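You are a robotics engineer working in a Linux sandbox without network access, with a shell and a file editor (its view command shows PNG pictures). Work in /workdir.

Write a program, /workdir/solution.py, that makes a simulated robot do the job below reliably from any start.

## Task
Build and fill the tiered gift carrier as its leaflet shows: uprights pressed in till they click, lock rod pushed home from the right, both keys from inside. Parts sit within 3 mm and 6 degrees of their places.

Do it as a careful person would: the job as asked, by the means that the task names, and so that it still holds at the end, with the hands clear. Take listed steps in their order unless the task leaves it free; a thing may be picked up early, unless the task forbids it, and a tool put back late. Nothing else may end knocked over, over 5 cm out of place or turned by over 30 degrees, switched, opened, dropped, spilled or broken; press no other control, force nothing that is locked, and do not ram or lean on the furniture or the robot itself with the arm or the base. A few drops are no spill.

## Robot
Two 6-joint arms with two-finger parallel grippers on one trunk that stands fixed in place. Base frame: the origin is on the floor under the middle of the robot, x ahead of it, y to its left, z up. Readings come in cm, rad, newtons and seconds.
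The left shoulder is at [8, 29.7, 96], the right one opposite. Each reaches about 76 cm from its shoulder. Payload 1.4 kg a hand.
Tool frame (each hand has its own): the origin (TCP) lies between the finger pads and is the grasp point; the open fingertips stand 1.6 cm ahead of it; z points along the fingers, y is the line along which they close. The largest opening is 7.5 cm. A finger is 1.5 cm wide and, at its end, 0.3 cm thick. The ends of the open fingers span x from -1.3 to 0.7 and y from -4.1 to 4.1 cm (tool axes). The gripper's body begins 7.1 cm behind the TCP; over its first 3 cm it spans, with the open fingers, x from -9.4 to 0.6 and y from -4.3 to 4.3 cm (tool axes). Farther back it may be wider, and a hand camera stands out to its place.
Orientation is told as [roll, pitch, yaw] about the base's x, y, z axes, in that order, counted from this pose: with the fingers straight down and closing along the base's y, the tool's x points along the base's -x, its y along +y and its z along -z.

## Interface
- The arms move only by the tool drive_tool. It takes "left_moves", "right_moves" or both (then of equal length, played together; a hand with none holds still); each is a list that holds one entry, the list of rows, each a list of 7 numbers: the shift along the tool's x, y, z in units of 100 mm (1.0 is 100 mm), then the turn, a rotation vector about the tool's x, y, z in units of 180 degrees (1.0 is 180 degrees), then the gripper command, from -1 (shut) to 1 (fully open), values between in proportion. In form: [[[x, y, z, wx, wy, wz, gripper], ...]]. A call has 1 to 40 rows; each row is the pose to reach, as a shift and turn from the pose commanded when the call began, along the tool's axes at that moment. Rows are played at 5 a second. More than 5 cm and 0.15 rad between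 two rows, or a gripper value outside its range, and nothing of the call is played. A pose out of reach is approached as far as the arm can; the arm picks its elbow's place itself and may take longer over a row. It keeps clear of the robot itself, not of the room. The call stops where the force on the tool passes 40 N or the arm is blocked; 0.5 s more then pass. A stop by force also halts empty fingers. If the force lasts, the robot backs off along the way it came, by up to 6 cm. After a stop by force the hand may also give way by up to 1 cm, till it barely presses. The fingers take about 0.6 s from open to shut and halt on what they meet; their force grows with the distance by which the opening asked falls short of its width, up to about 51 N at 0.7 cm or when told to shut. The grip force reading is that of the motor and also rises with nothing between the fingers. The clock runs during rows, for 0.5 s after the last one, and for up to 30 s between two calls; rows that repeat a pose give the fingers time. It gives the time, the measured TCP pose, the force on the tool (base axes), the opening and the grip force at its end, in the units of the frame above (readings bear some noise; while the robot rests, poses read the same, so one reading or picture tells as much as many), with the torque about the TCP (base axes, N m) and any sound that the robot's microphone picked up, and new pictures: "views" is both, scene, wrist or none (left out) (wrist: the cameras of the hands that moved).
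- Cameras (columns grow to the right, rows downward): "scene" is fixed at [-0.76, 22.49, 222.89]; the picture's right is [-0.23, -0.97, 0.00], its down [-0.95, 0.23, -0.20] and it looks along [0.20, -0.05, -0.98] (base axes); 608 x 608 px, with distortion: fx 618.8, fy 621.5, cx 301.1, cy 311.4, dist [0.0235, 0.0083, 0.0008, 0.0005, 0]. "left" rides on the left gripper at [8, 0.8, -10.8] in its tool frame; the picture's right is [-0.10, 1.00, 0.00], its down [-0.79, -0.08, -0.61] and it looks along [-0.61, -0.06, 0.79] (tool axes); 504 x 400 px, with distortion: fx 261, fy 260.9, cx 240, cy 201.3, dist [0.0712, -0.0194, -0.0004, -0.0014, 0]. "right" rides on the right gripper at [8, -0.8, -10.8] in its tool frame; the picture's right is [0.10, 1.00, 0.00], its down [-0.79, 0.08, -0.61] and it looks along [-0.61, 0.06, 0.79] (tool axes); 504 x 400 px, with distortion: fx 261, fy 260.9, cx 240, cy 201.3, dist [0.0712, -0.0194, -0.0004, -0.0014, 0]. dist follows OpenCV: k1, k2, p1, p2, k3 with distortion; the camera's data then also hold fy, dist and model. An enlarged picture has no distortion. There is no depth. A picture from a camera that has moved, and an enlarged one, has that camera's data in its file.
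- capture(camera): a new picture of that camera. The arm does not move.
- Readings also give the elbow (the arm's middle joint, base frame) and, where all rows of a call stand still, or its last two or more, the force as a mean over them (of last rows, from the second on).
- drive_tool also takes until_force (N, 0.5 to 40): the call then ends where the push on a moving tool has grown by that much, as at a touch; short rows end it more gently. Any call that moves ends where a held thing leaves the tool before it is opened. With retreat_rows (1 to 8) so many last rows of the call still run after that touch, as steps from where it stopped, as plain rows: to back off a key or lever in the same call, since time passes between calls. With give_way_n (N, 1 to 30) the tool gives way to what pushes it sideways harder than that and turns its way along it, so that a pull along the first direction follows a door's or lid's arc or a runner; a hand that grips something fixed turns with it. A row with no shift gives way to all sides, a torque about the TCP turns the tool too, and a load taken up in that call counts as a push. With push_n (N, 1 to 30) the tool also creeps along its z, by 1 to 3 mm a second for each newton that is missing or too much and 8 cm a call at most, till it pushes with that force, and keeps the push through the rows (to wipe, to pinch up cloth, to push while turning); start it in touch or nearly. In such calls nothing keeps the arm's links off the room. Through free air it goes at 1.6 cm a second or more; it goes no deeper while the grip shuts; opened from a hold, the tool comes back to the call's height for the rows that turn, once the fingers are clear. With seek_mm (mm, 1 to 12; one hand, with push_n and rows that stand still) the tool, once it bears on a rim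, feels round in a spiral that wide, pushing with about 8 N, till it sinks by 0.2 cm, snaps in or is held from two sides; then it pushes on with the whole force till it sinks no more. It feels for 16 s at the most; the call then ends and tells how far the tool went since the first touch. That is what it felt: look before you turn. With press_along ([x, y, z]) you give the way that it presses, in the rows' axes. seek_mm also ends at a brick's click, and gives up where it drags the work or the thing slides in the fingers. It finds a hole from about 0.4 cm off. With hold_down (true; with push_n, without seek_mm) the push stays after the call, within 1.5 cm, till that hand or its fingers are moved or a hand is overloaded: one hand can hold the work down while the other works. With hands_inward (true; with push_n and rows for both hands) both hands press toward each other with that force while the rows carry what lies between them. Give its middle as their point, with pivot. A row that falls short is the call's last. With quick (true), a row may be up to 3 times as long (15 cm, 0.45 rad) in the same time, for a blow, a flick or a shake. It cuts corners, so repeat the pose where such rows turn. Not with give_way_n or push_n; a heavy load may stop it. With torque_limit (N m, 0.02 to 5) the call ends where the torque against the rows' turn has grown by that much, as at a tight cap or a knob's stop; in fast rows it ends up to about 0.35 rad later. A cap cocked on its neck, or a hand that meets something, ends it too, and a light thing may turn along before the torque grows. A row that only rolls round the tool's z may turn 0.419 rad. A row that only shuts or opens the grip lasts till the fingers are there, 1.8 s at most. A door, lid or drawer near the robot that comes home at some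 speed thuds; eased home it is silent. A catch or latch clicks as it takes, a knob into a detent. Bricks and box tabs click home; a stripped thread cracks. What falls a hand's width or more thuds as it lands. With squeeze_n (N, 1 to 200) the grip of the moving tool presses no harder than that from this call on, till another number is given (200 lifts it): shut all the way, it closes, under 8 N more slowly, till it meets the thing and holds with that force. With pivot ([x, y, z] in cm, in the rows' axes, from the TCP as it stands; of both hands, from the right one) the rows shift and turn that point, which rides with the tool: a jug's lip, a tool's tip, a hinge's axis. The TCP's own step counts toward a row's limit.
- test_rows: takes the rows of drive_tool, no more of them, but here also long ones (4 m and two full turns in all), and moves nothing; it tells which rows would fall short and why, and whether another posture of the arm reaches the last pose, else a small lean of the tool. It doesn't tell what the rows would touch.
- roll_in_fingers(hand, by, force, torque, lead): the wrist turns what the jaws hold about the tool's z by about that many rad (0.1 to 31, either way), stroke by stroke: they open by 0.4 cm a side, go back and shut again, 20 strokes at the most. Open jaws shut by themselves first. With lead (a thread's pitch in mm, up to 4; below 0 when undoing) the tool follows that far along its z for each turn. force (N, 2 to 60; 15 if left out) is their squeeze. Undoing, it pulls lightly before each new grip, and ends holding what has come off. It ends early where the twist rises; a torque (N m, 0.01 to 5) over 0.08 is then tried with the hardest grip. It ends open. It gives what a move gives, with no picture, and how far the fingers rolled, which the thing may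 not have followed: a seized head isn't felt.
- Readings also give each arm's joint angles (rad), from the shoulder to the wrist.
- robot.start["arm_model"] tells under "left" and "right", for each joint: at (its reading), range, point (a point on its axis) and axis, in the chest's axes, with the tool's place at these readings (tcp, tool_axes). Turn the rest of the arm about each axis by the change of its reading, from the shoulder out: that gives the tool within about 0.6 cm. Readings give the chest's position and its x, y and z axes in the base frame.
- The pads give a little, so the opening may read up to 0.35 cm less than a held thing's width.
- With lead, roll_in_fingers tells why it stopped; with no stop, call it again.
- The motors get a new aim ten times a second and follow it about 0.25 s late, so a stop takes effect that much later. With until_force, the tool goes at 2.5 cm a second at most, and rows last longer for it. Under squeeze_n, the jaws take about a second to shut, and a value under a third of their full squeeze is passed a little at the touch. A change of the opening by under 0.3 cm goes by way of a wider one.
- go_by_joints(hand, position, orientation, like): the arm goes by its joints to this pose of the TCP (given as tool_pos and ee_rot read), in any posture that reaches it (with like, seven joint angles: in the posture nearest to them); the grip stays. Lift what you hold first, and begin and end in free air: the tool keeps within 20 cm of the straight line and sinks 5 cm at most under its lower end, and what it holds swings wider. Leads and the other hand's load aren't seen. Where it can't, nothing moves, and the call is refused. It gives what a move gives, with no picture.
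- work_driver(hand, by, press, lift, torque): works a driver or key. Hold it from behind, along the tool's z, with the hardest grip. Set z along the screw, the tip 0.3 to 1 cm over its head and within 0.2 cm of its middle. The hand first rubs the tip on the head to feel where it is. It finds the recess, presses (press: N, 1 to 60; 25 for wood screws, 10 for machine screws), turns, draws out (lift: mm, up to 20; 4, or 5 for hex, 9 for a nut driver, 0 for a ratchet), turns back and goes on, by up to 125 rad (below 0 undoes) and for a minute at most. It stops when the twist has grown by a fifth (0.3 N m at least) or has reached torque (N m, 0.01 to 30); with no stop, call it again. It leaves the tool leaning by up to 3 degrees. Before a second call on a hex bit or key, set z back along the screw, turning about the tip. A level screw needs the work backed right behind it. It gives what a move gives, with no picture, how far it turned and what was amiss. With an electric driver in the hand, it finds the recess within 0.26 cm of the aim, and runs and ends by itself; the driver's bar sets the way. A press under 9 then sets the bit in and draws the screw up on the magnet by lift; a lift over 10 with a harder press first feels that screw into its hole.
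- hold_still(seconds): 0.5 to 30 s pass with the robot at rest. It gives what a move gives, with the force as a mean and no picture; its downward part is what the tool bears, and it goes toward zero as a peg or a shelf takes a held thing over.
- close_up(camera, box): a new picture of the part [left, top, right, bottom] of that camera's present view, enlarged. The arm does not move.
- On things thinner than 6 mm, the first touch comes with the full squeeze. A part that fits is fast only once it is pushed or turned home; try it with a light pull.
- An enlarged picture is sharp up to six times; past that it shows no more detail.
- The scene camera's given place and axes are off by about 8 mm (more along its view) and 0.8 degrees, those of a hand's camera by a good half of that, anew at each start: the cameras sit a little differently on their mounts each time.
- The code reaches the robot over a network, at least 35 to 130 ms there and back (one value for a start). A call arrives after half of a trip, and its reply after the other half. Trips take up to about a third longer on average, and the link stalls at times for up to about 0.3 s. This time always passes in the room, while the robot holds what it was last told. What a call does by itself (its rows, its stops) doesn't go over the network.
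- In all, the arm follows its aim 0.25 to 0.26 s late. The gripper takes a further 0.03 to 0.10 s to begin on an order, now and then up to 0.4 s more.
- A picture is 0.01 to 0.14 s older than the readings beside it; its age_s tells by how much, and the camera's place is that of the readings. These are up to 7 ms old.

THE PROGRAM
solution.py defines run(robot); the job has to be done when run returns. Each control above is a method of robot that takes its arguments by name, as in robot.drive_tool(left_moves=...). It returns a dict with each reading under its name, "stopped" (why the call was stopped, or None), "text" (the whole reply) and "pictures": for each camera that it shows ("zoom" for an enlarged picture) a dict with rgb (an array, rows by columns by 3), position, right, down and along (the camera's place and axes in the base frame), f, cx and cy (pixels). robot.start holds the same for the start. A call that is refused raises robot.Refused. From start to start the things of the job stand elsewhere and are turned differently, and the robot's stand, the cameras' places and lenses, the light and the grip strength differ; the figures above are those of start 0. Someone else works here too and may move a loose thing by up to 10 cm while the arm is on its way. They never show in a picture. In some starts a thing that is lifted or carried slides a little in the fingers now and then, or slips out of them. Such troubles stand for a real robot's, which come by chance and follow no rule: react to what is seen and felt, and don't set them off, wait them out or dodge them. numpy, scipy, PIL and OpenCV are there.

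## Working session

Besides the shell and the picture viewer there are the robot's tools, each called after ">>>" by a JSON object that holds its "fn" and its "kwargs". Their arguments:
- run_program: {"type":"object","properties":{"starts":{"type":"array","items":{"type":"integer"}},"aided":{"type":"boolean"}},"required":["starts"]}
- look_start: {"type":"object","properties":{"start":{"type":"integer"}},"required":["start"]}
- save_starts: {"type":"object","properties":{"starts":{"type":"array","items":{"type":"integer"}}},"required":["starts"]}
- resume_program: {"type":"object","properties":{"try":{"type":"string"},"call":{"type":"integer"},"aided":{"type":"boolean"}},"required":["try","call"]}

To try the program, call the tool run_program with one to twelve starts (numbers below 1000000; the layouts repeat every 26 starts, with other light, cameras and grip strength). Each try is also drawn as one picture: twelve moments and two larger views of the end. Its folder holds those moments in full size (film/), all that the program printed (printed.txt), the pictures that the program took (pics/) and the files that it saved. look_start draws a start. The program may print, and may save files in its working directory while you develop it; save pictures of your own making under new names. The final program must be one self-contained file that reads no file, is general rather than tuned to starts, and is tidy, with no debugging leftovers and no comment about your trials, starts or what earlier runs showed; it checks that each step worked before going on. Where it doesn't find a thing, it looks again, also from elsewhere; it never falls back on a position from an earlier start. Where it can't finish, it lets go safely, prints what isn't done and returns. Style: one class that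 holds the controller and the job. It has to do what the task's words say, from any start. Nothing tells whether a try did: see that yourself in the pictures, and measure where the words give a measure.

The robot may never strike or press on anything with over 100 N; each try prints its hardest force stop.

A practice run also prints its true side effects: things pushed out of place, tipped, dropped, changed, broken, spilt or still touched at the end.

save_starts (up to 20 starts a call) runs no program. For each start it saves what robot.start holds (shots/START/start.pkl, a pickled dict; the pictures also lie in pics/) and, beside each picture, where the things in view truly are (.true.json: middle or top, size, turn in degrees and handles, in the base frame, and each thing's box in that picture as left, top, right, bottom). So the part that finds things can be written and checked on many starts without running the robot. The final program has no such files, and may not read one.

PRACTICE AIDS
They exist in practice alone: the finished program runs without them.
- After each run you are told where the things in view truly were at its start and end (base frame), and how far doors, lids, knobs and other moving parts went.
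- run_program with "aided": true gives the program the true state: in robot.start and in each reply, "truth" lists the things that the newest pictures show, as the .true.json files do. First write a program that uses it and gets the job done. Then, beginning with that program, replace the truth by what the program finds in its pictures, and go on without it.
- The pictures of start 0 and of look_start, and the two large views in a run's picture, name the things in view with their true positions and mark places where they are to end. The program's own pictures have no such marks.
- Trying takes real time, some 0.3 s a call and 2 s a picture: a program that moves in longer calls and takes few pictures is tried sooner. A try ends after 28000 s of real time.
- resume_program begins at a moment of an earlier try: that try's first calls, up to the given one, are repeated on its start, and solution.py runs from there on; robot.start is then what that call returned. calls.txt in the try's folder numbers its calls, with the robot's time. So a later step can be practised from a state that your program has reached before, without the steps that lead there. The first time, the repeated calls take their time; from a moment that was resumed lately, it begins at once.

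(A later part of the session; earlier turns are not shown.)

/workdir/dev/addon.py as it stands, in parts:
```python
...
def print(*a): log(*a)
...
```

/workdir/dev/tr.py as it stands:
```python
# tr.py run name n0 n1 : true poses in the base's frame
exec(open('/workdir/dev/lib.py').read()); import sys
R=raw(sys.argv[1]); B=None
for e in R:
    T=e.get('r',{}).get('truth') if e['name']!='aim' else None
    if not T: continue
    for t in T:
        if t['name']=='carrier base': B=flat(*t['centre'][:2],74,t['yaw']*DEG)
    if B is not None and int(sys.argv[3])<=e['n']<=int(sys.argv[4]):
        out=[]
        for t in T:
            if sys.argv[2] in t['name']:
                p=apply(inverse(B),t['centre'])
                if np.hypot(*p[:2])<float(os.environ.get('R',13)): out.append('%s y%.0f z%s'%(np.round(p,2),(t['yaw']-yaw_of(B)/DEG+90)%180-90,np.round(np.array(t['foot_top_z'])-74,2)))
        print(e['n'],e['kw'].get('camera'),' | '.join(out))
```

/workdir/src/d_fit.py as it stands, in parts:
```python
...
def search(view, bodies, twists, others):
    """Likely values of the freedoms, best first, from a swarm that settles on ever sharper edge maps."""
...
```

```bash
cd /workdir && f() { W=200 ./lg $1 $2 $3 | grep -v "^[a-z]" | grep -v " see " | sed -E 's/ op [0-9./]+//; s/cmd \[[^]]*\] got \[[^]]*\]//; s/held.*//'; }; f 025_start6 42 92; R=10 python3 dev/tr.py 025_start6 upright 44 85 | cut -c1-120 | awk 'NR%4==1'
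```

```text
0 >survey
42 mv r 1  lead [.14 .21 .16] F [-2.6 -0.7 -0.6] 
44 off [.06 .11 -.04][.35 -1.61 .20] 
44 >line_up right left upright [-8.70 .00 3.35] 
45 mv r 1  lead [.15 .18 .18] F [-1.4 0.1 -0.8] 
47 off [.04 .02 .01][.12 .00 -.01] 
47 >advance right [47.60 2.86 83.15] 
48 mv r 1  lead [.16 .11 .04] F [-1.4 0. 0.3] nose[-.07 -.04 1.35][-.23 -.00 .02]
49 mv r 1  lead [.16 .05 -.41] F [-0.7 -1.7 0.8] nose[-.06 -.03 1.23][-.23 -.00 .02]
50 mv r 1  lead [.11 .01 -.71] F [-0.7 -1.3 2.4] nose[-.07 .04 1.18][-.03 .22 .19]
51 mv r 1  lead [.06 -.01 -.82] F [-0.3 -2.6 3.7] nose[-.06 .06 1.18][.11 .33 .23]
52 mv r 1  lead [.03 .07 -.77] F [-2.8 -3. 4. ] nose[-.08 .00 1.14][.30 .40 -.01]
53 mv r 1  lead [.06 .05 -.83] F [-0.9 -1.8 3.1] nose[-.08 .03 1.17][.41 .40 -.04]
54 mv r 1  lead [.03 -.01 -.78] F [-3.5 -2.5 2.1] nose[-.05 .02 1.14][-.03 -.00 -.04]
55 mv r 1  lead [-.00 -.04 -.84] F [-1.5 -0.8 2.1] nose[-.03 .04 1.17][.03 -.00 -.02]
56 mv r 1  lead [-.09 .02 -.83] F [ 0.2 -0.9 0.8] nose[-.04 .03 1.19][.03 -.00 .09]
57 mv r 1  lead [.02 .02 -.78] F [-2.2 -1.1 0.8] nose[-.04 .03 1.16][-.09 -.00 .06]
58 mv r 1  lead [-.09 -.15 -.83] F [-1. -1.6 2. ] nose[.04 .10 1.18][.09 -.00 -.00]
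59 mv r 1  lead [-.31 -.08 -.82] F [-0.5 -1.7 4. ] nose[-.05 .04 1.19][.31 .11 .05]
60 mv r 1  lead [-.10 .04 -.75] F [-3.2 -2.4 2.2] nose[-.08 -.02 1.13][-.03 -.06 .08]
61 mv r 1  lead [-.07 -.16 -.86] F [-2.6 -0.6 1.3] nose[.10 .14 1.18][.17 -.12 .13]
62 mv r 1  lead [-.42 -.25 -.82] F [-0.3 -1.1 3. ] nose[-.04 .03 1.19][.22 -.00 -.08]
63 mv r 1  lead [-.35 .08 -.78] F [ 0.1 -0.4 2.4] nose[-.06 .01 1.16][.09 .01 -.23]
64 mv r 1  lead [-.08 -.08 -.81] F [-1.1 0.4 0.2] nose[.08 .09 1.15][-.22 -.16 -.20]
65 mv r 1  lead [-.06 -.02 -.21] F [ 0.3 -0.6 -0.6] nose[.15 .03 1.24][-.42 -.28 -.02]
65 <advance False
66 mv r 1  lead [.10 .18 .38] F [ 0.5 -0.1 -1.6] 
66 >line_up right left upright [-8.70 .00 3.35] 
68 off [.02 .04 -.28][.32 .04 .43] 
68 >advance right [47.61 2.88 83.15] 
69 mv r 1  lead [.08 .11 .04] F [ 2.8 -0.5 0.9] nose[-.12 .01 1.27][-.04 .37 .32]
70 mv r 1  lead [.09 .07 -.22] F [-0.3 -0.7 1.2] nose[-.10 -.03 1.18][-.20 .37 .05]
71 mv r 1  lead [.05 .04 -.45] F [ 0. -0.9 2.2] nose[-.07 .02 1.07][-.12 .26 .07]
72 mv r 1  lead [.04 .06 -.62] F [-3.1 -2.2 2.5] nose[-.06 .04 1.09][.18 .49 -.25]
73 mv r 1  lead [.05 .03 -.59] F [-1. -1.3 2.1] nose[-.07 .03 1.10][.32 .32 -.10]
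74 mv r 1  lead [.07 -.05 -.56] F [-1.4 -0.1 -0.1] nose[-.01 .01 1.07][.13 -.42 -.03]
75 mv r 1  lead [.14 -.02 -.59] F [-0.8 -1.6 1. ] nose[-.01 .00 1.06][.07 -.42 .07]
76 mv r 1  lead [-.02 -.03 -.63] F [-0.9 -0.9 2.7] nose[-.01 .01 1.08][.01 -.31 -.07]
77 mv r 1  lead [-.09 -.08 -.61] F [-1.3 -0.9 -0.2] nose[.17 .10 1.07][.19 -.14 .04]
78 mv r 1  lead [.11 .06 -.63] F [-1.4 -0.9 1.8] nose[.06 .03 1.08][.10 -.02 .08]
79 mv r 1  lead [-.03 .18 -.62] F [ 0.4 -1.7 2. ] nose[-.09 -.05 1.09][-.12 -.01 -.10]
80 mv r 1  lead [-.18 -.06 -.62] F [ 0.1 -1. 3.9] nose[.02 -.00 1.10][.07 .09 .07]
81 mv r 1  lead [.09 -.04 -.60] F [-1.5 -0.4 1. ] nose[.05 .04 1.09][-.22 .33 .10]
82 mv r 1  lead [.03 .28 -.60] F [-3. -2.5 2.6] nose[-.11 -.04 1.09][-.42 .23 -.18]
83 mv r 1  lead [-.17 .06 -.19] F [ 3. 0. -1.7] nose[.01 -.11 .67][.58 -.30 .15]
84 mv r 1  lead [-.07 .11 -.35] F [-1. -1.1 0. ] nose[.11 -.03 .15][.53 -.47 -.04]
84 <advance True
84 >snap_in right 
85 mv r 4  lead [-.63 -.68 -1.86] F [-2.4 -1.8 2.6] heard: snap 
86 mv r 3  lead [-.09 .09 -.08] F [-2.3 -1. -2.5] 
86 >let_go right base [47.51 4.10 75.87]
87 mv r 1  lead [-.09 .08 -.08] F [ 0.2 -0.1 0.2] 
87 >withdraw right
88 mv r 4  lead [.01 -.15 .34] F [ 0.5 0.6 -0.7] 
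88 >confirm left upright
90 misfit [-.03 -.00 .14]0.2
90 DONE left upright [-.03 -.00 .14]0.2
91 >do right upright
91 >attempt right upright
91 >choose right upright 
91 plan ('right', 'cost .50', '', 'w', 3.6, 'z', '[.02 .63 -.78]')
91 >take upright
91 >park left
91 >travel right [35.50 1.57 79.71] 
92 mv r 1  lead [.06 -.12 .35] F [0.4 0.2 0.5] 
44 right 
48 None 
52 None 
56 None 
60 None 
64 None 
68 right 
72 None 
76 None 
80 None 
84 None 
```

```bash
cd /workdir && cat > tmp/t30.py <<'E'
import re,glob
for f in sorted(glob.glob('/workdir/runs/02[3-5]*/log.txt')):
    L=open(f).read().split('\n'); out=[]; kind=None
    for i,l in enumerate(L):
        m=re.search(r'>take (\w+)',l)
        if m: kind=m.group(1)
        if 'squeeze_n' in l:
            see=[x for x in L[i+1:i+4] if ' see ' in x]
            if see:
                ms=re.findall(kind+r':([\d.]+)/(\d+)\(([\d.]+)\)',see[0])
                if ms: b=max(ms,key=lambda m:float(m[2])); out.append('%s %s(%s)'%(kind[:3],b[0][1:],b[2]))
    print(f[14:26],' '.join(out))
E
python3 tmp/t30.py; cat src/d_fit.py | sed -n 1,205p
```

```text
023_start3/l upr .90(1.3) upr .95(2.3) upr .92(1.2) rou .90(0.7) rou .92(1.4) rou .92(0.8) rou .89(0.6) rou .93(0.3) rou .26(0.0) rou .91(0.3)
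024_start3/l rou .91(0.4) tin .81(1.0) tin .94(1.7) tin .89(0.9) tin .91(1.3) tin .93(1.6) tin .73(1.3) slo .95(0.8) fin .85(1.8) fin .91(2.0) fin .94(1.7) fin .95(1.6) lid .83(2.6) rod .91(3.5) bar .98(2.2) key .96(2.4) key .94(2.0) key .78(1.7)
025_start0/l upr .67(1.9) upr .94(1.2) upr .92(0.7) upr .92(1.2) rou .95(2.1) tin .94(3.9) tin .96(2.5) tin .80(7.6) tin .87(3.2) slo .93(1.8) fin .74(2.5) fin .69(1.6) fin .84(2.5) fin .00(1.4) lid .81(2.3) rod .79(0.5) bar .87(0.4) key .87(1.4) key .89(1.4)
025_start11/ upr .96(0.9) upr .91(0.6) rou .98(0.9) tin .96(3.5) tin .98(0.8) tin .92(0.9) tin .98(1.5) slo .98(1.7) fin .79(2.2) fin .85(2.3) fin .89(0.5) lid .88(1.7) rod .97(0.7) bar .84(1.1) key .82(1.1) key .93(1.6)
025_start6/l upr .96(1.2) upr .86(1.1) rou .98(0.8) tin .98(1.0) tin .82(1.2) tin .77(2.2) tin .85(1.0) slo .93(0.8) fin .82(3.3) fin .80(1.4) fin .90(1.2) lid .84(0.6) rod .87(1.3) bar .00(1.4) key .88(1.7) key .96(1.7)
025_start8/l upr .97(1.2) upr .96(0.7) rou .95(0.5) tin .95(1.1) tin .95(2.2) tin .93(1.7) tin .84(3.9) slo .96(1.3) fin .90(3.5) fin .84(3.9)


# ---------------------------------------------------------------- fitting shapes to pictures

BINS = 8


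def camera_frame(picture):
    axes = np.array([picture['right'], picture['down'], picture['along']], float).T
    return pose(picture['position'], Rotation.from_matrix(axes).as_matrix())


def lens_of(picture):
    return Record(f=picture['f'], centre=np.array([picture['cx'], picture['cy']]),
                  size=np.array(np.shape(picture['rgb'])[1::-1]))


def make_view(picture, frame):
    """A picture with its camera and its colour gradients."""
    rgb = np.asarray(picture['rgb'])
    tone = cv2.GaussianBlur(np.log(rgb.astype(np.float32) + 25), (0, 0), 0.9)
    return Record(rgb=rgb, tone=tone, frame=frame, maps={}, **vars(lens_of(picture)),
                  slopes=[cv2.Sobel(tone, cv2.CV_32F, dx, 1 - dx, scale=1 / 8) for dx in (1, 0)])


def project(view, points):
    local = apply(inverse(view.frame), points)
    return view.f * local[..., :2] / np.maximum(local[..., 2:], 0.5) + view.centre, local[..., 2]


def in_picture(view, points, margin=3):
    pixels, depth = project(view, points)
    return (depth > 3) & (pixels > margin).all(-1) & (pixels < view.size - 1 - margin).all(-1)


def pixel_rates(view, points):
    """How the points' pixels move (n, 2, 6) under a twist."""
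    local = apply(inverse(view.frame), points)
    axes = view.frame[:3, :3].T
    shift = view.f / local[:, 2, None, None] * (axes[:2] - (local[:, :2] / local[:, 2:])[..., None] * axes[2])
    return np.concatenate([shift, np.cross(points[:, None], shift)], axis=2)


def hidden(eye, points, bodies):
    """Which points lie behind one of the bodies (shape, pose), seen from the eye; its own housing aside."""
    result = np.zeros(len(points), bool)
    for shape, frame in bodies:
        back = inverse(frame)
        start = apply(back, eye)
        rays = apply(back, points) - start
        reach = np.clip(rays @ (shape.middle - start) / (rays * rays).sum(1), 0, 1)
        near = np.flatnonzero(np.linalg.norm(start + reach[:, None] * rays - shape.middle, axis=1) < shape.radius)
        for planes in shape.solids if len(near) else ():
            heights = planes[:, :3] @ start + planes[:, 3] + 0.02
            if heights.max() > 2.5:
                rates = rays[near] @ planes[:, :3].T + 1e-9
                cuts = -heights / rates
                enters, leaves = np.where(rates < 0, cuts, 0).max(1), np.where(rates > 0, cuts, 1).min(1)
                result[near] |= np.maximum(enters, 0) < np.minimum(leaves, 1)
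    return result


def visible_edges(view, bodies, others, margin=3):
    """Samples of the bodies' edges that the view shows, each weighted by its length in the picture."""
    eye, found = view.frame[:3, 3], [np.zeros((0, 7))]
    for number, (shape, frame) in enumerate(bodies):
        sight = apply(inverse(frame), eye) - shape.points
        sight /= np.linalg.norm(sight, axis=1)[:, None]
        first, second = ((normal * sight).sum(1) for normal in shape.normals)
        shown = np.where(shape.sharp, np.maximum(first, second) > 0.12, first * second < 0)
        shown &= np.abs((shape.steps * sight).sum(1)) < 0.985 * np.linalg.norm(shape.steps, axis=1)
        found.append(np.c_[apply(frame, shape.points[shown]), shape.steps[shown] @ frame[:3, :3].T,
                           np.full(shown.sum(), number)])
    found = np.vstack(found)
    found = found[in_picture(view, found[:, :3], margin)]
    found = found[~hidden(eye, found[:, :3], list(bodies) + list(others))]
    rates = pixel_rates(view, found[:, :3])
    along = (rates[..., :3] @ found[:, 3:6, None])[..., 0]
    lengths = np.linalg.norm(along, axis=1)
    return Record(points=found[:, :3], pixels=project(view, found[:, :3])[0], rates=rates, owner=found[:, 6].astype(int),
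                  normals=along[:, ::-1] * (-1, 1) / lengths[:, None], weight=np.minimum(lengths / 4, 1))


def edge_maps(view, blur):
    """Per direction, how much edge lies within about `blur` pixels of each place."""
    if 'sharp' not in view.maps:
        gx, gy = view.slopes
        xx, xy, yy = (cv2.GaussianBlur(cv2.transform(a * b, np.ones((1, 3), np.float32)), (0, 0), 0.8)
                      for a, b in ((gx, gx), (gx, gy), (gy, gy)))
        view.maps['sharp'] = []
        for angle in np.arange(BINS) * math.pi / BINS:
            c, s = math.cos(angle), math.sin(angle)
            across = np.sqrt(np.maximum(c * c * xx + 2 * c * s * xy + s * s * yy, 0))
            along = np.sqrt(np.maximum(xx + yy - across * across, 0))
            excess = np.maximum(across - 2 * along, 0) ** 2
            view.maps['sharp'].append(excess / (excess + 0.04 ** 2))
    if blur not in view.maps:
        step = max(1, blur // 2)
        maps = []
        for sharp in view.maps['sharp']:
            small = cv2.resize(sharp, None, fx=1 / step, fy=1 / step, interpolation=cv2.INTER_AREA)
            near, around = (cv2.GaussianBlur(small, (0, 0), size / step) for size in (blur, 2 * blur + 3))
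            maps.append(np.pad((near - 0.7 * around) * math.hypot(1, blur / 1.5), 1))
        view.maps[blur] = np.array(maps), step
    return view.maps[blur]


def edge_steps(view, edges, reach):
    """For each sample, the distance along its normal to the likeliest edge, and that edge's strength."""
    offsets = np.arange(-math.ceil(2 * reach) - 1, math.ceil(2 * reach) + 1.1, 0.5)
    normals, sums = edges.normals[:, None], 0
    for side in (-2, 0, 2):
        spots = edges.pixels[:, None] + offsets[:, None] * normals + side * normals[..., ::-1] * (1, -1)
        sums = sums + sum(cv2.remap(slope, spots.astype(np.float32), None, cv2.INTER_CUBIC) * normals[..., k, None]
                          for k, slope in enumerate(view.slopes))
    strength = np.linalg.norm(sums, axis=2) / 3
    before, here, after = strength[:, :-2], strength[:, 1:-1], strength[:, 2:]
    worth = ((here > before) & (here >= after)) * here / (here + 0.1) * np.exp(-0.5 * (offsets[1:-1] / reach) ** 2)
    rows, best = np.arange(len(worth)), worth.argmax(1)
    before, here, after = before[rows, best], here[rows, best], after[rows, best]
    steps = offsets[1:-1][best] + 0.25 * (after - before) / np.maximum(2 * here - before - after, 1e-9)
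    return steps, here ** 2 / (here ** 2 + 0.025 ** 2) * (worth.max(1) > 0)


def search(view, bodies, twists, others):
    """Likely values of the freedoms, best first, from a swarm that settles on ever sharper edge maps."""
    random = np.random.default_rng(0)
    edges = visible_edges(view, bodies, others, -20)
    keep = np.argsort(random.random(len(edges.owner)) / edges.weight)[:300]
    if len(keep) < 8:
        return []
    rates = edges.rates[keep] @ twists[edges.owner[keep]]
    gains, axes = np.linalg.svd(rates.reshape(2 * len(keep), -1) / math.sqrt(len(keep)), full_matrices=False)[1:]
    count = min(7, (gains > 0.8).sum())
    if not count:
        return []
    gains, axes = gains[:count], axes[:count]
    rates, pixels = (rates @ axes.T).astype(np.float32), edges.pixels[keep].astype(np.float32)
    bins = np.round(np.arctan2(*edges.normals[keep].T[::-1]) / math.pi * BINS).astype(np.int32) % BINS

    def leaders(swarm, blur, number, gap):
        maps, step = edge_maps(view, blur)
        columns, rows = (np.clip((pixels[:, k] + 0.5 + swarm.astype(np.float32) @ rates[:, k].T) / step + 1,
                                 0, maps.shape[2 - k] - 1).astype(np.int32) for k in (0, 1))
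        scores = maps.ravel()[(bins * maps.shape[1] + rows) * maps.shape[2] + columns].mean(1)
        order = swarm[np.argsort(0.003 * (swarm ** 2).sum(1) - scores)[:600]]
        free, chosen = np.ones(len(order), bool), []
        while free.any() and len(chosen) < number:
            chosen.append(free.argmax())
            free &= np.linalg.norm((order - order[chosen[-1]]) * gains, axis=1) > gap
        return order[chosen]

    size = int(np.clip(150 * np.prod(np.maximum(gains / 2, 1)), 300, 1500))
    swarm = random.normal(size=(3 * size, count)) * 1.2
    for blur in [blur for blur in (16, 8, 4, 2) if blur <= max(2, gains[0] / 3)] + [1]:
        for spread in (1.2, 0.6):
            best = leaders(swarm, blur, 40, 0.7 * blur)
            noise = random.normal(size=(size, count)) * np.minimum(spread * blur / gains, 0.6) / math.sqrt(count / 3)
            parents = random.integers(len(best), size=size) * random.integers(1, 3, size) // 2
            swarm = np.vstack([best, best[parents] + noise])
    return list(leaders(swarm, 1, 3, 3.0) @ axes)


def settle(view, posed, twists, others, values, heeded):
    """Draw the bodies' edges onto those of the picture, starting from these values of the freedoms."""
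    for reach in (3.0, 2.0, 1.5, 1.5):
        edges = visible_edges(view, posed(values), others)
        if len(edges.owner) < 8:
            return None
        rows = (edges.normals[:, None] @ edges.rates @ twists[edges.owner])[:, 0]
        steps, trust = edge_steps(view, edges, reach)
        amounts = np.bincount(edges.owner, edges.weight, len(twists))
        share = trust * edges.weight * (heeded / (1 + amounts / 60))[edges.owner]
        change = np.zeros(len(values))
        for _ in range(4):
            weights = share / (1 + ((steps - rows @ change) / (0.6 * reach)) ** 2) ** 2
            information = rows.T @ (rows * weights[:, None]) + np.eye(len(values))
            change = np.linalg.solve(information, rows.T @ (weights * steps) - values)
        values = values + change
    support = np.bincount(edges.owner, edges.weight * trust * (np.abs(steps - rows @ change) < 1.5), len(twists))
    return Record(values=values, spread=np.linalg.inv(information), amounts=amounts,
                  matches=support / np.maximum(amounts, 5),
                  merit=support.sum() / (amounts.sum() + 10) - 0.003 * values @ values / len(twists))


def fit(view, posed, twists, others=(), least=0.0):
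    """The values of the freedoms (each of unit variance) that lay the bodies' edges best on the view; or None.

    posed(values) gives the bodies (shape, pose), and twists (body, 6, freedom) how they move with the values.
    Bodies that match less than `least` have no say.
    """
    rest = np.zeros(twists.shape[2])
    results = [settle(view, posed, twists, others, values, 1.0) for values in search(view, posed(rest), twists, others) + [rest]]
    best = max((result for result in results if result), key=lambda result: result.merit, default=None)
    if best and best.matches.min() < least:
        return settle(view, posed, twists, others, best.values, best.matches >= least)
    return best


def fit_alone(view, shape, frame, twists, others=()):
    """The pose of one body that fits the view best, and how well it does."""
    result = fit(view, lambda values: [(shape, screw(twists @ values) @ frame)], twists[None], others)
    if result is None:
        return frame, 0.0
    return screw(twists @ result.values) @ frame, result.matches[0]
```

```bash
cd /workdir && cat dev/full.py dev/sub.py tmp/t20.py; ls runs/025_start8/*.pkl
```

```text
exec(open('/workdir/dev/lib.py').read())
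exec(compile(''.join(open(f).read() for f in sorted(glob.glob('/workdir/src/[f-z]_*.py'))),'class','exec'))
import json
def ck(pat):
    class U(pickle.Unpickler):
        def find_class(s,m,n): return globals().get(n) or super().find_class(m,n)
    d=U(open(sorted(glob.glob(pat))[-1],'rb')).load(); c=CarrierBuilder.__new__(CarrierBuilder); c.__dict__=d['d']; c.robot=Record(start=d['start'])
    c.kinds,old,c.steps=all_kinds(),c.steps,leaflet()
    for a,b in zip(c.steps,old):
        if hasattr(b,'part'): a.part,a.seat,a.done=b.part,b.seat,b.done
    for p in c.parts: p.kind=c.kinds[p.name]; p.shape=p.kind.shape
    f=CarrierBuilder(c.robot); c.links,c.palm,c.jaws=f.links,f.palm,f.jaws
    return c
def shot(c,run,n):
    "the view of call n of a run, with the readings of then"
    R=raw(run); e=[e for e in R if e['n']==n and e['name']=='close_up'][0]; c.note([x['r'] for x in R if x['n']<n and x['name']=='drive_tool'][-1])
    k=[x['n'] for x in R if x['name']=='close_up'].index(n); d=glob.glob('/workdir/runs/%s*'%run)[0]
    f=sorted(glob.glob(d+'/pics/*zoom.json'),key=lambda f:int(os.path.basename(f).split('_')[0]))[-len([x for x in R if x['name']=='close_up']):][k]
    p=json.load(open(f)); p['rgb']=cv2.imread(f[:-4]+'png')[...,::-1]; cam=c.scene if e['kw']['camera']=='scene' else [h.camera for h in c.hands if h.name==e['kw']['camera']][0]
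    v=make_view(p,c.pose_of(cam)); v.camera=cam; return v
def wire(view,bodies,im=None,col=(0,255,255)):
    if im is None: im=(255*(view.rgb[...,::-1]/255.)**0.7).astype(np.uint8).copy()
    for shape,F in bodies:
        for piece in shape.pieces:
            u,dp=project(view,apply(F,piece))
            if dp.min()>2: cv2.polylines(im,[cv2.convexHull(u.round().astype(np.int32))],True,col,1,cv2.LINE_AA)
    return im
def sub(p,*pairs):
    p='/workdir/'+p; s=open(p).read()
    for a,b in zip(pairs[::2],pairs[1::2]):
        assert s.count(a)==1,(p,a,s.count(a)); s=s.replace(a,b)
    open(p,'w').write(s)
exec(open('dev/full.py').read())
c=ck('runs/024*/ck_0154*'); step=c.steps[3]
plan=c.choose(step,True); H=plan.hand; part=plan.part
R=raw('024'); c.note([x['r'] for x in R if x['n']==169 and x['name']=='drive_tool'][-1])
tool=c.pose_of(H); c.attach(part,H,tool@inverse(plan.grip.tool),.1,1); H.load=part; H.asked=0
goal=c.tool_for(H,c.site(step)@plan.path[0]); rd=c.reading_for(H,goal)
print(goal[:3,3],goal[:3,2],joint_room(H.arm,np.array([goal,rd])),joint_angles(H.arm,goal),c.posture(H))
ob=c.obstacles(H); g=joint_angles(H.arm,goal)
print(c.path_gaps(H,np.linspace(c.posture(H),g,15),ob))
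for k in range(4): t=time.time(); print(c.route(H,g) is not None,time.time()-t)
runs/025_start8/ck_0023_survey.pkl
runs/025_start8/ck_0053_s1.pkl
runs/025_start8/ck_0089_s2.pkl
runs/025_start8/ck_0130_s3.pkl
runs/025_start8/ck_0163_s4.pkl
runs/025_start8/ck_0191_s5.pkl
runs/025_start8/ck_0220_s6.pkl
runs/025_start8/ck_0252_s7.pkl
runs/025_start8/ck_0294_s8.pkl
runs/025_start8/ck_0353_s9.pkl
runs/025_start8/raw.pkl
```

```bash
cd /workdir && cat src/a_math.py src/b_shapes.py src/e_arm.py src/e_find.py
```

```text
import math
from contextlib import suppress
from types import SimpleNamespace as Record

import cv2
import numpy as np
from scipy.spatial import ConvexHull
from scipy.spatial.transform import Rotation

X, Y, Z = np.eye(3)
DEG = math.pi / 180
DOWN = np.diag([-1.0, 1.0, -1.0])


# ---------------------------------------------------------------- poses (4 x 4, cm)

def turn(vector):
    return cv2.Rodrigues(np.asarray(vector, float))[0]


def turn_of(matrix):
    return Rotation.from_matrix(matrix[:3, :3]).as_rotvec()


def pose(position=(0, 0, 0), rotation=None):
    result = np.eye(4)
    result[:3, 3] = position
    if rotation is not None:
        result[:3, :3] = rotation
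    return result


def flat(x, y, z, yaw=0.0):
    return pose((x, y, z), turn(Z * yaw))


def yaw_of(frame):
    return math.atan2(frame[1, 0], frame[0, 0])


def inverse(frame):
    return pose(-frame[:3, :3].T @ frame[:3, 3], frame[:3, :3].T)


def apply(frame, points):
    return np.asarray(points, float) @ frame[:3, :3].T + frame[:3, 3]


def shifted(frame, shift):
    return pose(frame[:3, 3] + shift, frame[:3, :3])


def blend(first, second, share):
    swing = turn(share * turn_of(second[:3, :3] @ first[:3, :3].T))
    return pose(first[:3, 3] + share * (second[:3, 3] - first[:3, 3]), swing @ first[:3, :3])


def apart(first, second):
    """Distance and angle between two poses."""
    return (np.linalg.norm(first[:3, 3] - second[:3, 3]),
            np.linalg.norm(turn_of(first[:3, :3].T @ second[:3, :3])))


def screw(twist):
    """The rigid motion of a twist (velocity at the origin, then turn)."""
    shift, spin = twist[:3], twist[3:]
    once = np.cross(spin, shift)
    return pose(shift + once / 2 + np.cross(spin, once) / 6, turn(spin))


def twist_of(motion):
    spin = turn_of(motion)
    once = np.cross(spin, motion[:3, 3])
    return np.r_[motion[:3, 3] - once / 2 + np.cross(spin, once) / 12, spin]


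def carried(frame):
    """The matrix that takes twists in a frame's own axes into the outer ones."""
    axes = frame[:3, :3]
    return np.block([[axes, np.cross(frame[:3, 3], axes.T).T], [np.zeros((3, 3)), axes]])


def freedom(frame, shifts, turns):
    """Twists (columns) of one standard deviation along and about the axes of a frame."""
    axes, pivot = frame[:3, :3].T, frame[:3, 3]
    columns = [np.r_[axis * size, 0, 0, 0] for axis, size in zip(axes, np.broadcast_to(shifts, 3)) if size]
    columns += [np.r_[np.cross(pivot, axis), axis] * size * DEG
                for axis, size in zip(axes, np.broadcast_to(turns, 3)) if size]
    return np.array(columns).T


def unit(vector):
    return np.asarray(vector, float) / np.linalg.norm(vector)


# ---------------------------------------------------------------- shapes: convex solids and the edges that a camera sees

def corners(low, high):
    return np.array([(x, y, z) for x in (low[0], high[0]) for y in (low[1], high[1]) for z in (low[2], high[2])], float)


def planes_of(points):
    """The faces of the convex hull as rows (normal, offset), negative inside."""
    return np.unique(np.round(ConvexHull(points).equations, 5), axis=0)


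def box_edges(low, high, leave=()):
    """Edges of a box as (start, end, normal, normal, sharp), without those of the faces to leave."""
    edges = []
    for along in range(3):
        u, v = (along + 1) % 3, (along + 2) % 3
        for side_u in (-1, 1):
            for side_v in (-1, 1):
                first, second = side_u * np.eye(3)[u], side_v * np.eye(3)[v]
                if any(first @ face > 0.5 or second @ face > 0.5 for face in leave):
                    continue
                start = np.where(first + second > 0, high, low).astype(float)
                end = start.copy()
                end[along] = high[along]
                edges.append((start, end, first, second, True))
    return edges


def outline(points, normal):
    """A closed line on a face."""
    return [(a, b, normal, normal, True) for a, b in zip(points, np.roll(points, -1, axis=0))]


def rectangle(centre, u, v, normal):
    centre = np.asarray(centre, float)
    return outline(np.array([centre - u - v, centre + u - v, centre + u + v, centre - u + v]), normal)


def ring(centre, axis, radius, sides=32):
    u = unit(np.cross(axis, Y if abs(axis[1]) < 0.9 else Z))
    angles = np.arange(sides)[:, None] * 2 * math.pi / sides
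    return np.asarray(centre, float) + radius * (np.cos(angles) * u + np.sin(angles) * np.cross(axis, u))


def drum_edges(start, end, radius, rims=(True, True), end_radius=None):
    """Rims of a cylinder or cone, and its side lines, which show only where they bound it."""
    start, end = np.asarray(start, float), np.asarray(end, float)
    axis = unit(end - start)
    rays = ring((0, 0, 0), axis, 1.0)
    rings = start + radius * rays, end + (end_radius or radius) * rays
    sides = rays + np.roll(rays, -1, axis=0)
    sides /= np.linalg.norm(sides, axis=1)[:, None]
    edges = [(a, b, n, m, False) for a, b, n, m in zip(*rings, sides, np.roll(sides, 1, axis=0))]
    for points, face, wanted in zip(rings, (-axis, axis), rims):
        if wanted:
            edges += [(a, b, face, n, True) for a, b, n in zip(points, np.roll(points, -1, axis=0), sides)]
    return edges


def drum(start, end, radius):
    axis = unit(np.subtract(end, start))
    return np.vstack([ring(start, axis, radius, 10), ring(end, axis, radius, 10)])


def skin_of(solid, spacing):
    """Points spread over the surface of a convex solid."""
    points = []
    for a, b, c in solid[ConvexHull(solid).simplices]:
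        count = math.ceil(3 * max(np.linalg.norm(side) for side in (a - b, b - c, c - a)) / spacing)
        u, v = (grid.ravel() for grid in np.meshgrid(*[np.linspace(0, 1, count + 1)] * 2))
        points.append((a + u[:, None] * (b - a) + v[:, None] * (c - a))[u + v <= 1.001])
    points = np.vstack(points)
    points = points[np.argsort(-np.linalg.norm(points - solid.mean(0), axis=1))]
    return points[np.unique(np.round(points / spacing), axis=0, return_index=True)[1]]


def gap_to(points, bodies, limit=2.5):
    """For each point, a lower bound of its distance to the bodies (shape, pose), up to the limit."""
    gaps = np.full(len(points), limit)
    for shape, frame in bodies:
        offsets = points - apply(frame, shape.middle)
        near = np.flatnonzero(np.einsum('ij,ij->i', offsets, offsets) < (shape.radius + limit) ** 2)
        if len(near):
            local = apply(inverse(frame), points[near]).T
            for planes in shape.solids:
                gaps[near] = np.minimum(gaps[near], (planes[:, :3] @ local + planes[:, 3:]).max(0))
    return gaps


def skins(bodies):
    return np.vstack([apply(frame, shape.skin) for shape, frame in bodies] + [np.zeros((0, 3))])


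def gap_between(movers, bodies):
    """The clearance between two sets of bodies."""
    points, others = skins(movers), skins(bodies)
    others = others[((others > points.min(0) - 1) & (others < points.max(0) + 1)).all(1)]
    return min(gap_to(points, bodies).min(), gap_to(others, movers).min(initial=9))


def make_shape(solids, edges, spacing=0.35, grain=1.0):
    """Solids (corner lists) hide things and are kept clear of; edges are cut into sample points."""
    rows = []
    for start, end, first, second, sharp in edges:
        length = np.linalg.norm(end - start)
        count = max(1, round(length / spacing + 0.013))
        step = (end - start) / count
        rows += [np.r_[start + step * (k + 0.5), step, first, second, sharp] for k in range(count)]
    rows = np.array(rows).reshape(-1, 13)
    hull = np.vstack(solids)
    middle = (hull.min(0) + hull.max(0)) / 2
    return Record(solids=[planes_of(solid) for solid in solids], pieces=solids, hull=hull, middle=middle,
                  skin=np.vstack([skin_of(solid, grain) for solid in solids]) if grain else hull,
                  radius=np.linalg.norm(hull - middle, axis=1).max(), points=rows[:, :3], steps=rows[:, 3:6],
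                  normals=(rows[:, 6:9], rows[:, 9:12]), sharp=rows[:, 12] > 0)


# ---------------------------------------------------------------- the arm's geometry

JOINTS = [0, 1, 3, 4, 5, 6]
STIFFNESS = np.array([80, 80, 80, 11, 11, 11]) * 100.0
SQUARE = np.array([0, 0, 1, 1, 1, 0]) * math.pi / 2


def chain(arm, angles):
    """The tool's pose, the joints' axes and points on them."""
    motion, axes, points = np.eye(4), [], []
    for axis, point, change in zip(arm.axes, arm.points, angles - arm.at):
        axes.append(motion[:3, :3] @ axis)
        points.append(apply(motion, point))
        swing = turn(axis * change)
        motion = motion @ pose(point - swing @ point, swing)
    return motion @ arm.tool, np.array(axes), np.array(points)


def make_arm(model, chest):
    """The arm's model, restated for the square posture: upper arm up, forearm ahead, fingers down."""
    arm = Record(at=np.array(model['at'])[JOINTS], axes=np.array([unit(model['axis'][k]) for k in JOINTS]),
                 points=apply(chest, np.array(model['point'])[JOINTS]),
                 tool=chest @ pose(model['tcp'], Rotation.from_matrix(np.array(model['tool_axes']).T).as_matrix()))
    tool, axes, points = chain(arm, SQUARE)
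    wrist = np.array([points[5, 0], points[5, 1], points[4, 2]])
    return Record(at=SQUARE, axes=axes, points=points, tool=tool, wrist=wrist, range=np.array(model['range'])[JOINTS],
                  wrist_in_tool=apply(inverse(tool), wrist))


def joint_angles(arm, tools):
    """The joint angles for tool poses (..., 4, 4), elbow up; not a number where a pose is too far."""
    foot, shoulder, elbow, knuckle = arm.points[:4]
    wrist = tools[..., :3, :3] @ arm.wrist_in_tool + tools[..., :3, 3] - foot
    heading = np.arctan2(wrist[..., 1], wrist[..., 0])
    rows = tools[..., :3, :3] @ DOWN
    cos, sin = np.cos(heading)[..., None], np.sin(heading)[..., None]
    out, across = cos * rows[..., 0, :] + sin * rows[..., 1, :], cos * rows[..., 1, :] - sin * rows[..., 0, :]
    pitch, roll = np.arctan2(out[..., 2], rows[..., 2, 2]), -np.arcsin(np.clip(across[..., 2], -1, 1))
    spin = np.arctan2(across[..., 0], across[..., 1])
    drop = knuckle[2] - arm.wrist[2]
    ahead = np.hypot(wrist[..., 0], wrist[..., 1]) + drop * np.sin(pitch) - (shoulder[0] - foot[0])
    above = wrist[..., 2] + drop * np.cos(pitch) - (shoulder[2] - foot[2])
    upper, fore = np.linalg.norm(elbow - shoulder), np.linalg.norm(knuckle - elbow)
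    cosine = (ahead ** 2 + above ** 2 - upper ** 2 - fore ** 2) / (2 * upper * fore)
    bend = np.arccos(np.where(np.abs(cosine) < 1, cosine, np.nan))
    lean = np.arctan2(ahead, above) - np.arctan2(fore * np.sin(bend), upper + fore * cosine)
    bend = bend - math.atan2(knuckle[0] - elbow[0], knuckle[2] - elbow[2])
    signs = np.sign(arm.axes[range(6), (2, 1, 1, 1, 0, 2)])
    return SQUARE + signs * np.stack([heading, lean, bend, pitch - lean - bend, roll, spin], axis=-1)


def joint_room(arm, tools):
    """How far the postures for the tool poses are from a joint limit, a stretched elbow or a locked wrist."""
    angles = joint_angles(arm, tools)
    room = np.minimum(angles - arm.range[:, 0], arm.range[:, 1] - angles).min(-1)
    room = np.minimum(room, np.minimum((angles[..., 2] - 0.4) / 2, 1.25 - np.abs(angles[..., 4] - SQUARE[4])))
    return np.nan_to_num(room, nan=-1.0)


def error_twists(arm, angles):
    """How the true tool differs from its reading (6, 24), for errors of one standard deviation each.

    They are: the joints' zero points, their sag under weight, the arm's mounting, and what remains at the tool.
    """
    tool, axes, points = chain(arm, angles)
    joints = np.c_[np.cross(points, axes), axes].T * DEG
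    levers = (np.cross(apply(tool, (-4, 0, -9)) - points, -Z) * axes).sum(1)
    return np.c_[joints * (1.0, 1.0, 1.0, 1.8, 1.8, 2.2), joints * levers * (0, 0.015, 0.02, 0.06, 0.06, 0.06),
                 freedom(pose(arm.points[0]), 0.12, 0.12), freedom(tool, 0.09, 0.18)]


def bends(arm, angles, point, force):
    """How far the joints' commands must lead them to press with a force (N) at a point."""
    _, axes, points = chain(arm, angles)
    return (np.cross(point - points, force) * axes).sum(1) / STIFFNESS


def tool_reading(reply, name):
    rotation = Rotation.from_euler('xyz', reply[name + '_ee_rot']).as_matrix() @ DOWN
    return pose(reply[name + '_tool_pos'], rotation), np.array(reply[name + '_joint angles'])[JOINTS]


# ---------------------------------------------------------------- finding things by their colour and outline

COLOURS = dict(table=(0, 0, 0), shadow=(0, 0, -0.6), black=(0, 0, -1.5), white=(0.08, -0.08, 0.43),
               wood=(0.31, -0.12, -0.7), red=(0.9, -0.13, -0.63), gold=(0.23, -0.65, -0.2), orange=(0.38, -1.2, -0.2),
               blue=(-0.23, 0.25, -0.35), green=(-0.28, -0.39, -0.3))
CELL = 0.3
GRID = np.stack(np.meshgrid(np.arange(12, 80, CELL), np.arange(-75, 75, CELL)), axis=-1)


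def from_above(view, image, height):
    """An image of the view, laid out over the level plane at that height; and which cells it covers."""
    points = np.dstack([GRID, np.full(GRID.shape[:2], height)])
    pixels = project(view, points)[0].astype(np.float32)
    return cv2.remap(image, pixels, None, cv2.INTER_LINEAR), in_picture(view, points)


def colour_map(view, height):
    """For each pixel the number of the nearest colour, taken relative to the colour of the table."""
    tone = np.log(cv2.GaussianBlur(view.rgb, (0, 0), 0.7).astype(np.float32) + 8)
    colour = np.dstack([tone[..., 0] - tone[..., 1], tone[..., 2] - tone[..., 1], tone.mean(2)])
    plan, covered = from_above(view, colour, height)
    grey = plan[covered & (GRID[..., 0] > 25) & (GRID[..., 0] < 62)]
    grey = grey[(np.abs(grey[:, :2]).max(1) < 0.25) & (grey[:, 2] > 4.0)]
    colour -= np.median(grey, axis=0) if len(grey) > 100 else (-0.04, -0.02, 4.9)
    return np.argmin([(((colour - np.float32(entry)) * np.float32((1, 1, 0.4))) ** 2).sum(2)
                      for entry in COLOURS.values()], axis=0)


def without(view, colours, bodies):
    """The colour map with these bodies painted over in the table's colour."""
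    colours = colours.astype(np.uint8)
    for shape, frame in bodies:
        pixels, depth = project(view, apply(frame, shape.hull))
        if depth.min() > 3:
            cv2.fillConvexPoly(colours, cv2.convexHull(pixels.round().astype(np.int32)), 0)
    return colours


def stencils(shape, frame, sight):
    """Filters that take the mean over the shape's outline, as seen along the sight line, and over a band around it."""
    size, fine = 2 * math.ceil((shape.radius + 4) / CELL) + 1, CELL / 3
    inside = np.zeros((3 * size, 3 * size), np.uint8)
    for piece in shape.pieces:
        points = apply(frame, piece)
        cells = (points[:, :2] - points[:, 2:] * sight[:2] / sight[2]) / fine + 3 * size // 2
        cv2.fillConvexPoly(inside, cv2.convexHull(cells.round().astype(np.int32)), 1)
    away = cv2.distanceTransform(1 - inside, cv2.DIST_L2, 3) * fine
    return [cv2.resize(np.float32(9 * area / area.sum()), (size, size), interpolation=cv2.INTER_AREA)
            for area in (inside, (away > 0.5) & (away < 1.7))]


def sightings(view, colours, kind, rest, names, height, others):
    """Where the view shows a part of this kind, in these colours, resting so at this height: (quality, pose)."""
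    extent = np.ptp(apply(rest, kind.shape.hull), axis=0)
    wanted = np.isin(colours, [list(COLOURS).index(name) for name in names])
    layers, covered = from_above(view, np.float32(np.dstack([wanted, colours > 1])), height + extent[2] / 2)
    if layers[..., 0].sum() * CELL ** 2 < 0.08 * extent[0] * extent[1]:
        return []
    left, top, width, depth = cv2.boundingRect((layers[..., 0] > 0.3).astype(np.uint8))
    window = np.s_[max(top - 9, 0):top + depth + 9, max(left - 9, 0):left + width + 9]
    sight = np.r_[GRID[layers[..., 0] > 0.3].mean(0), height] - view.frame[:3, 3]
    yaws = np.arange(0, math.pi if kind.even else 2 * math.pi, np.clip(0.6 * extent[:2].min() / extent.max(), 0.05, 0.25))
    scores = []
    for yaw in yaws:
        inside, around = stencils(kind.shape, flat(0, 0, -extent[2] / 2, yaw) @ rest, sight)
        scores.append(cv2.filter2D(layers[window][..., 0], -1, inside) - 1.5 * cv2.filter2D(layers[window][..., 1], -1, around))
    best, headings, found = np.max(scores, axis=0) * covered[window], yaws[np.argmax(scores, axis=0)], []
    while best.max() > 0.25 and len(found) < 4:
        cell = np.unravel_index(best.argmax(), best.shape)
        spot, tries = GRID[window][cell], []
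        for swing in ([0] if kind.even else [0, math.pi]) + ([-0.4, 0.4] if extent.max() < 4 else []):
            frame = flat(*spot, height, headings[cell] + swing)
            twists = freedom(frame, (0.5, 0.5, 0.2), (0.3, 0.3, 5 if extent.max() > 6 else 10))
            tries.append(fit_alone(view, kind.shape, frame @ rest, twists, others))
        frame, match = max(tries, key=lambda entry: entry[1])
        shown = in_picture(view, apply(frame, kind.shape.hull)).mean()
        found.append((match * (0.5 + 0.5 * shown) * min(1, 0.6 + 0.6 * best[cell]), frame))
        best[np.linalg.norm(GRID[window] - spot, axis=2) < max(2.5, 0.45 * extent[:2].max())] = 0
    return found
```

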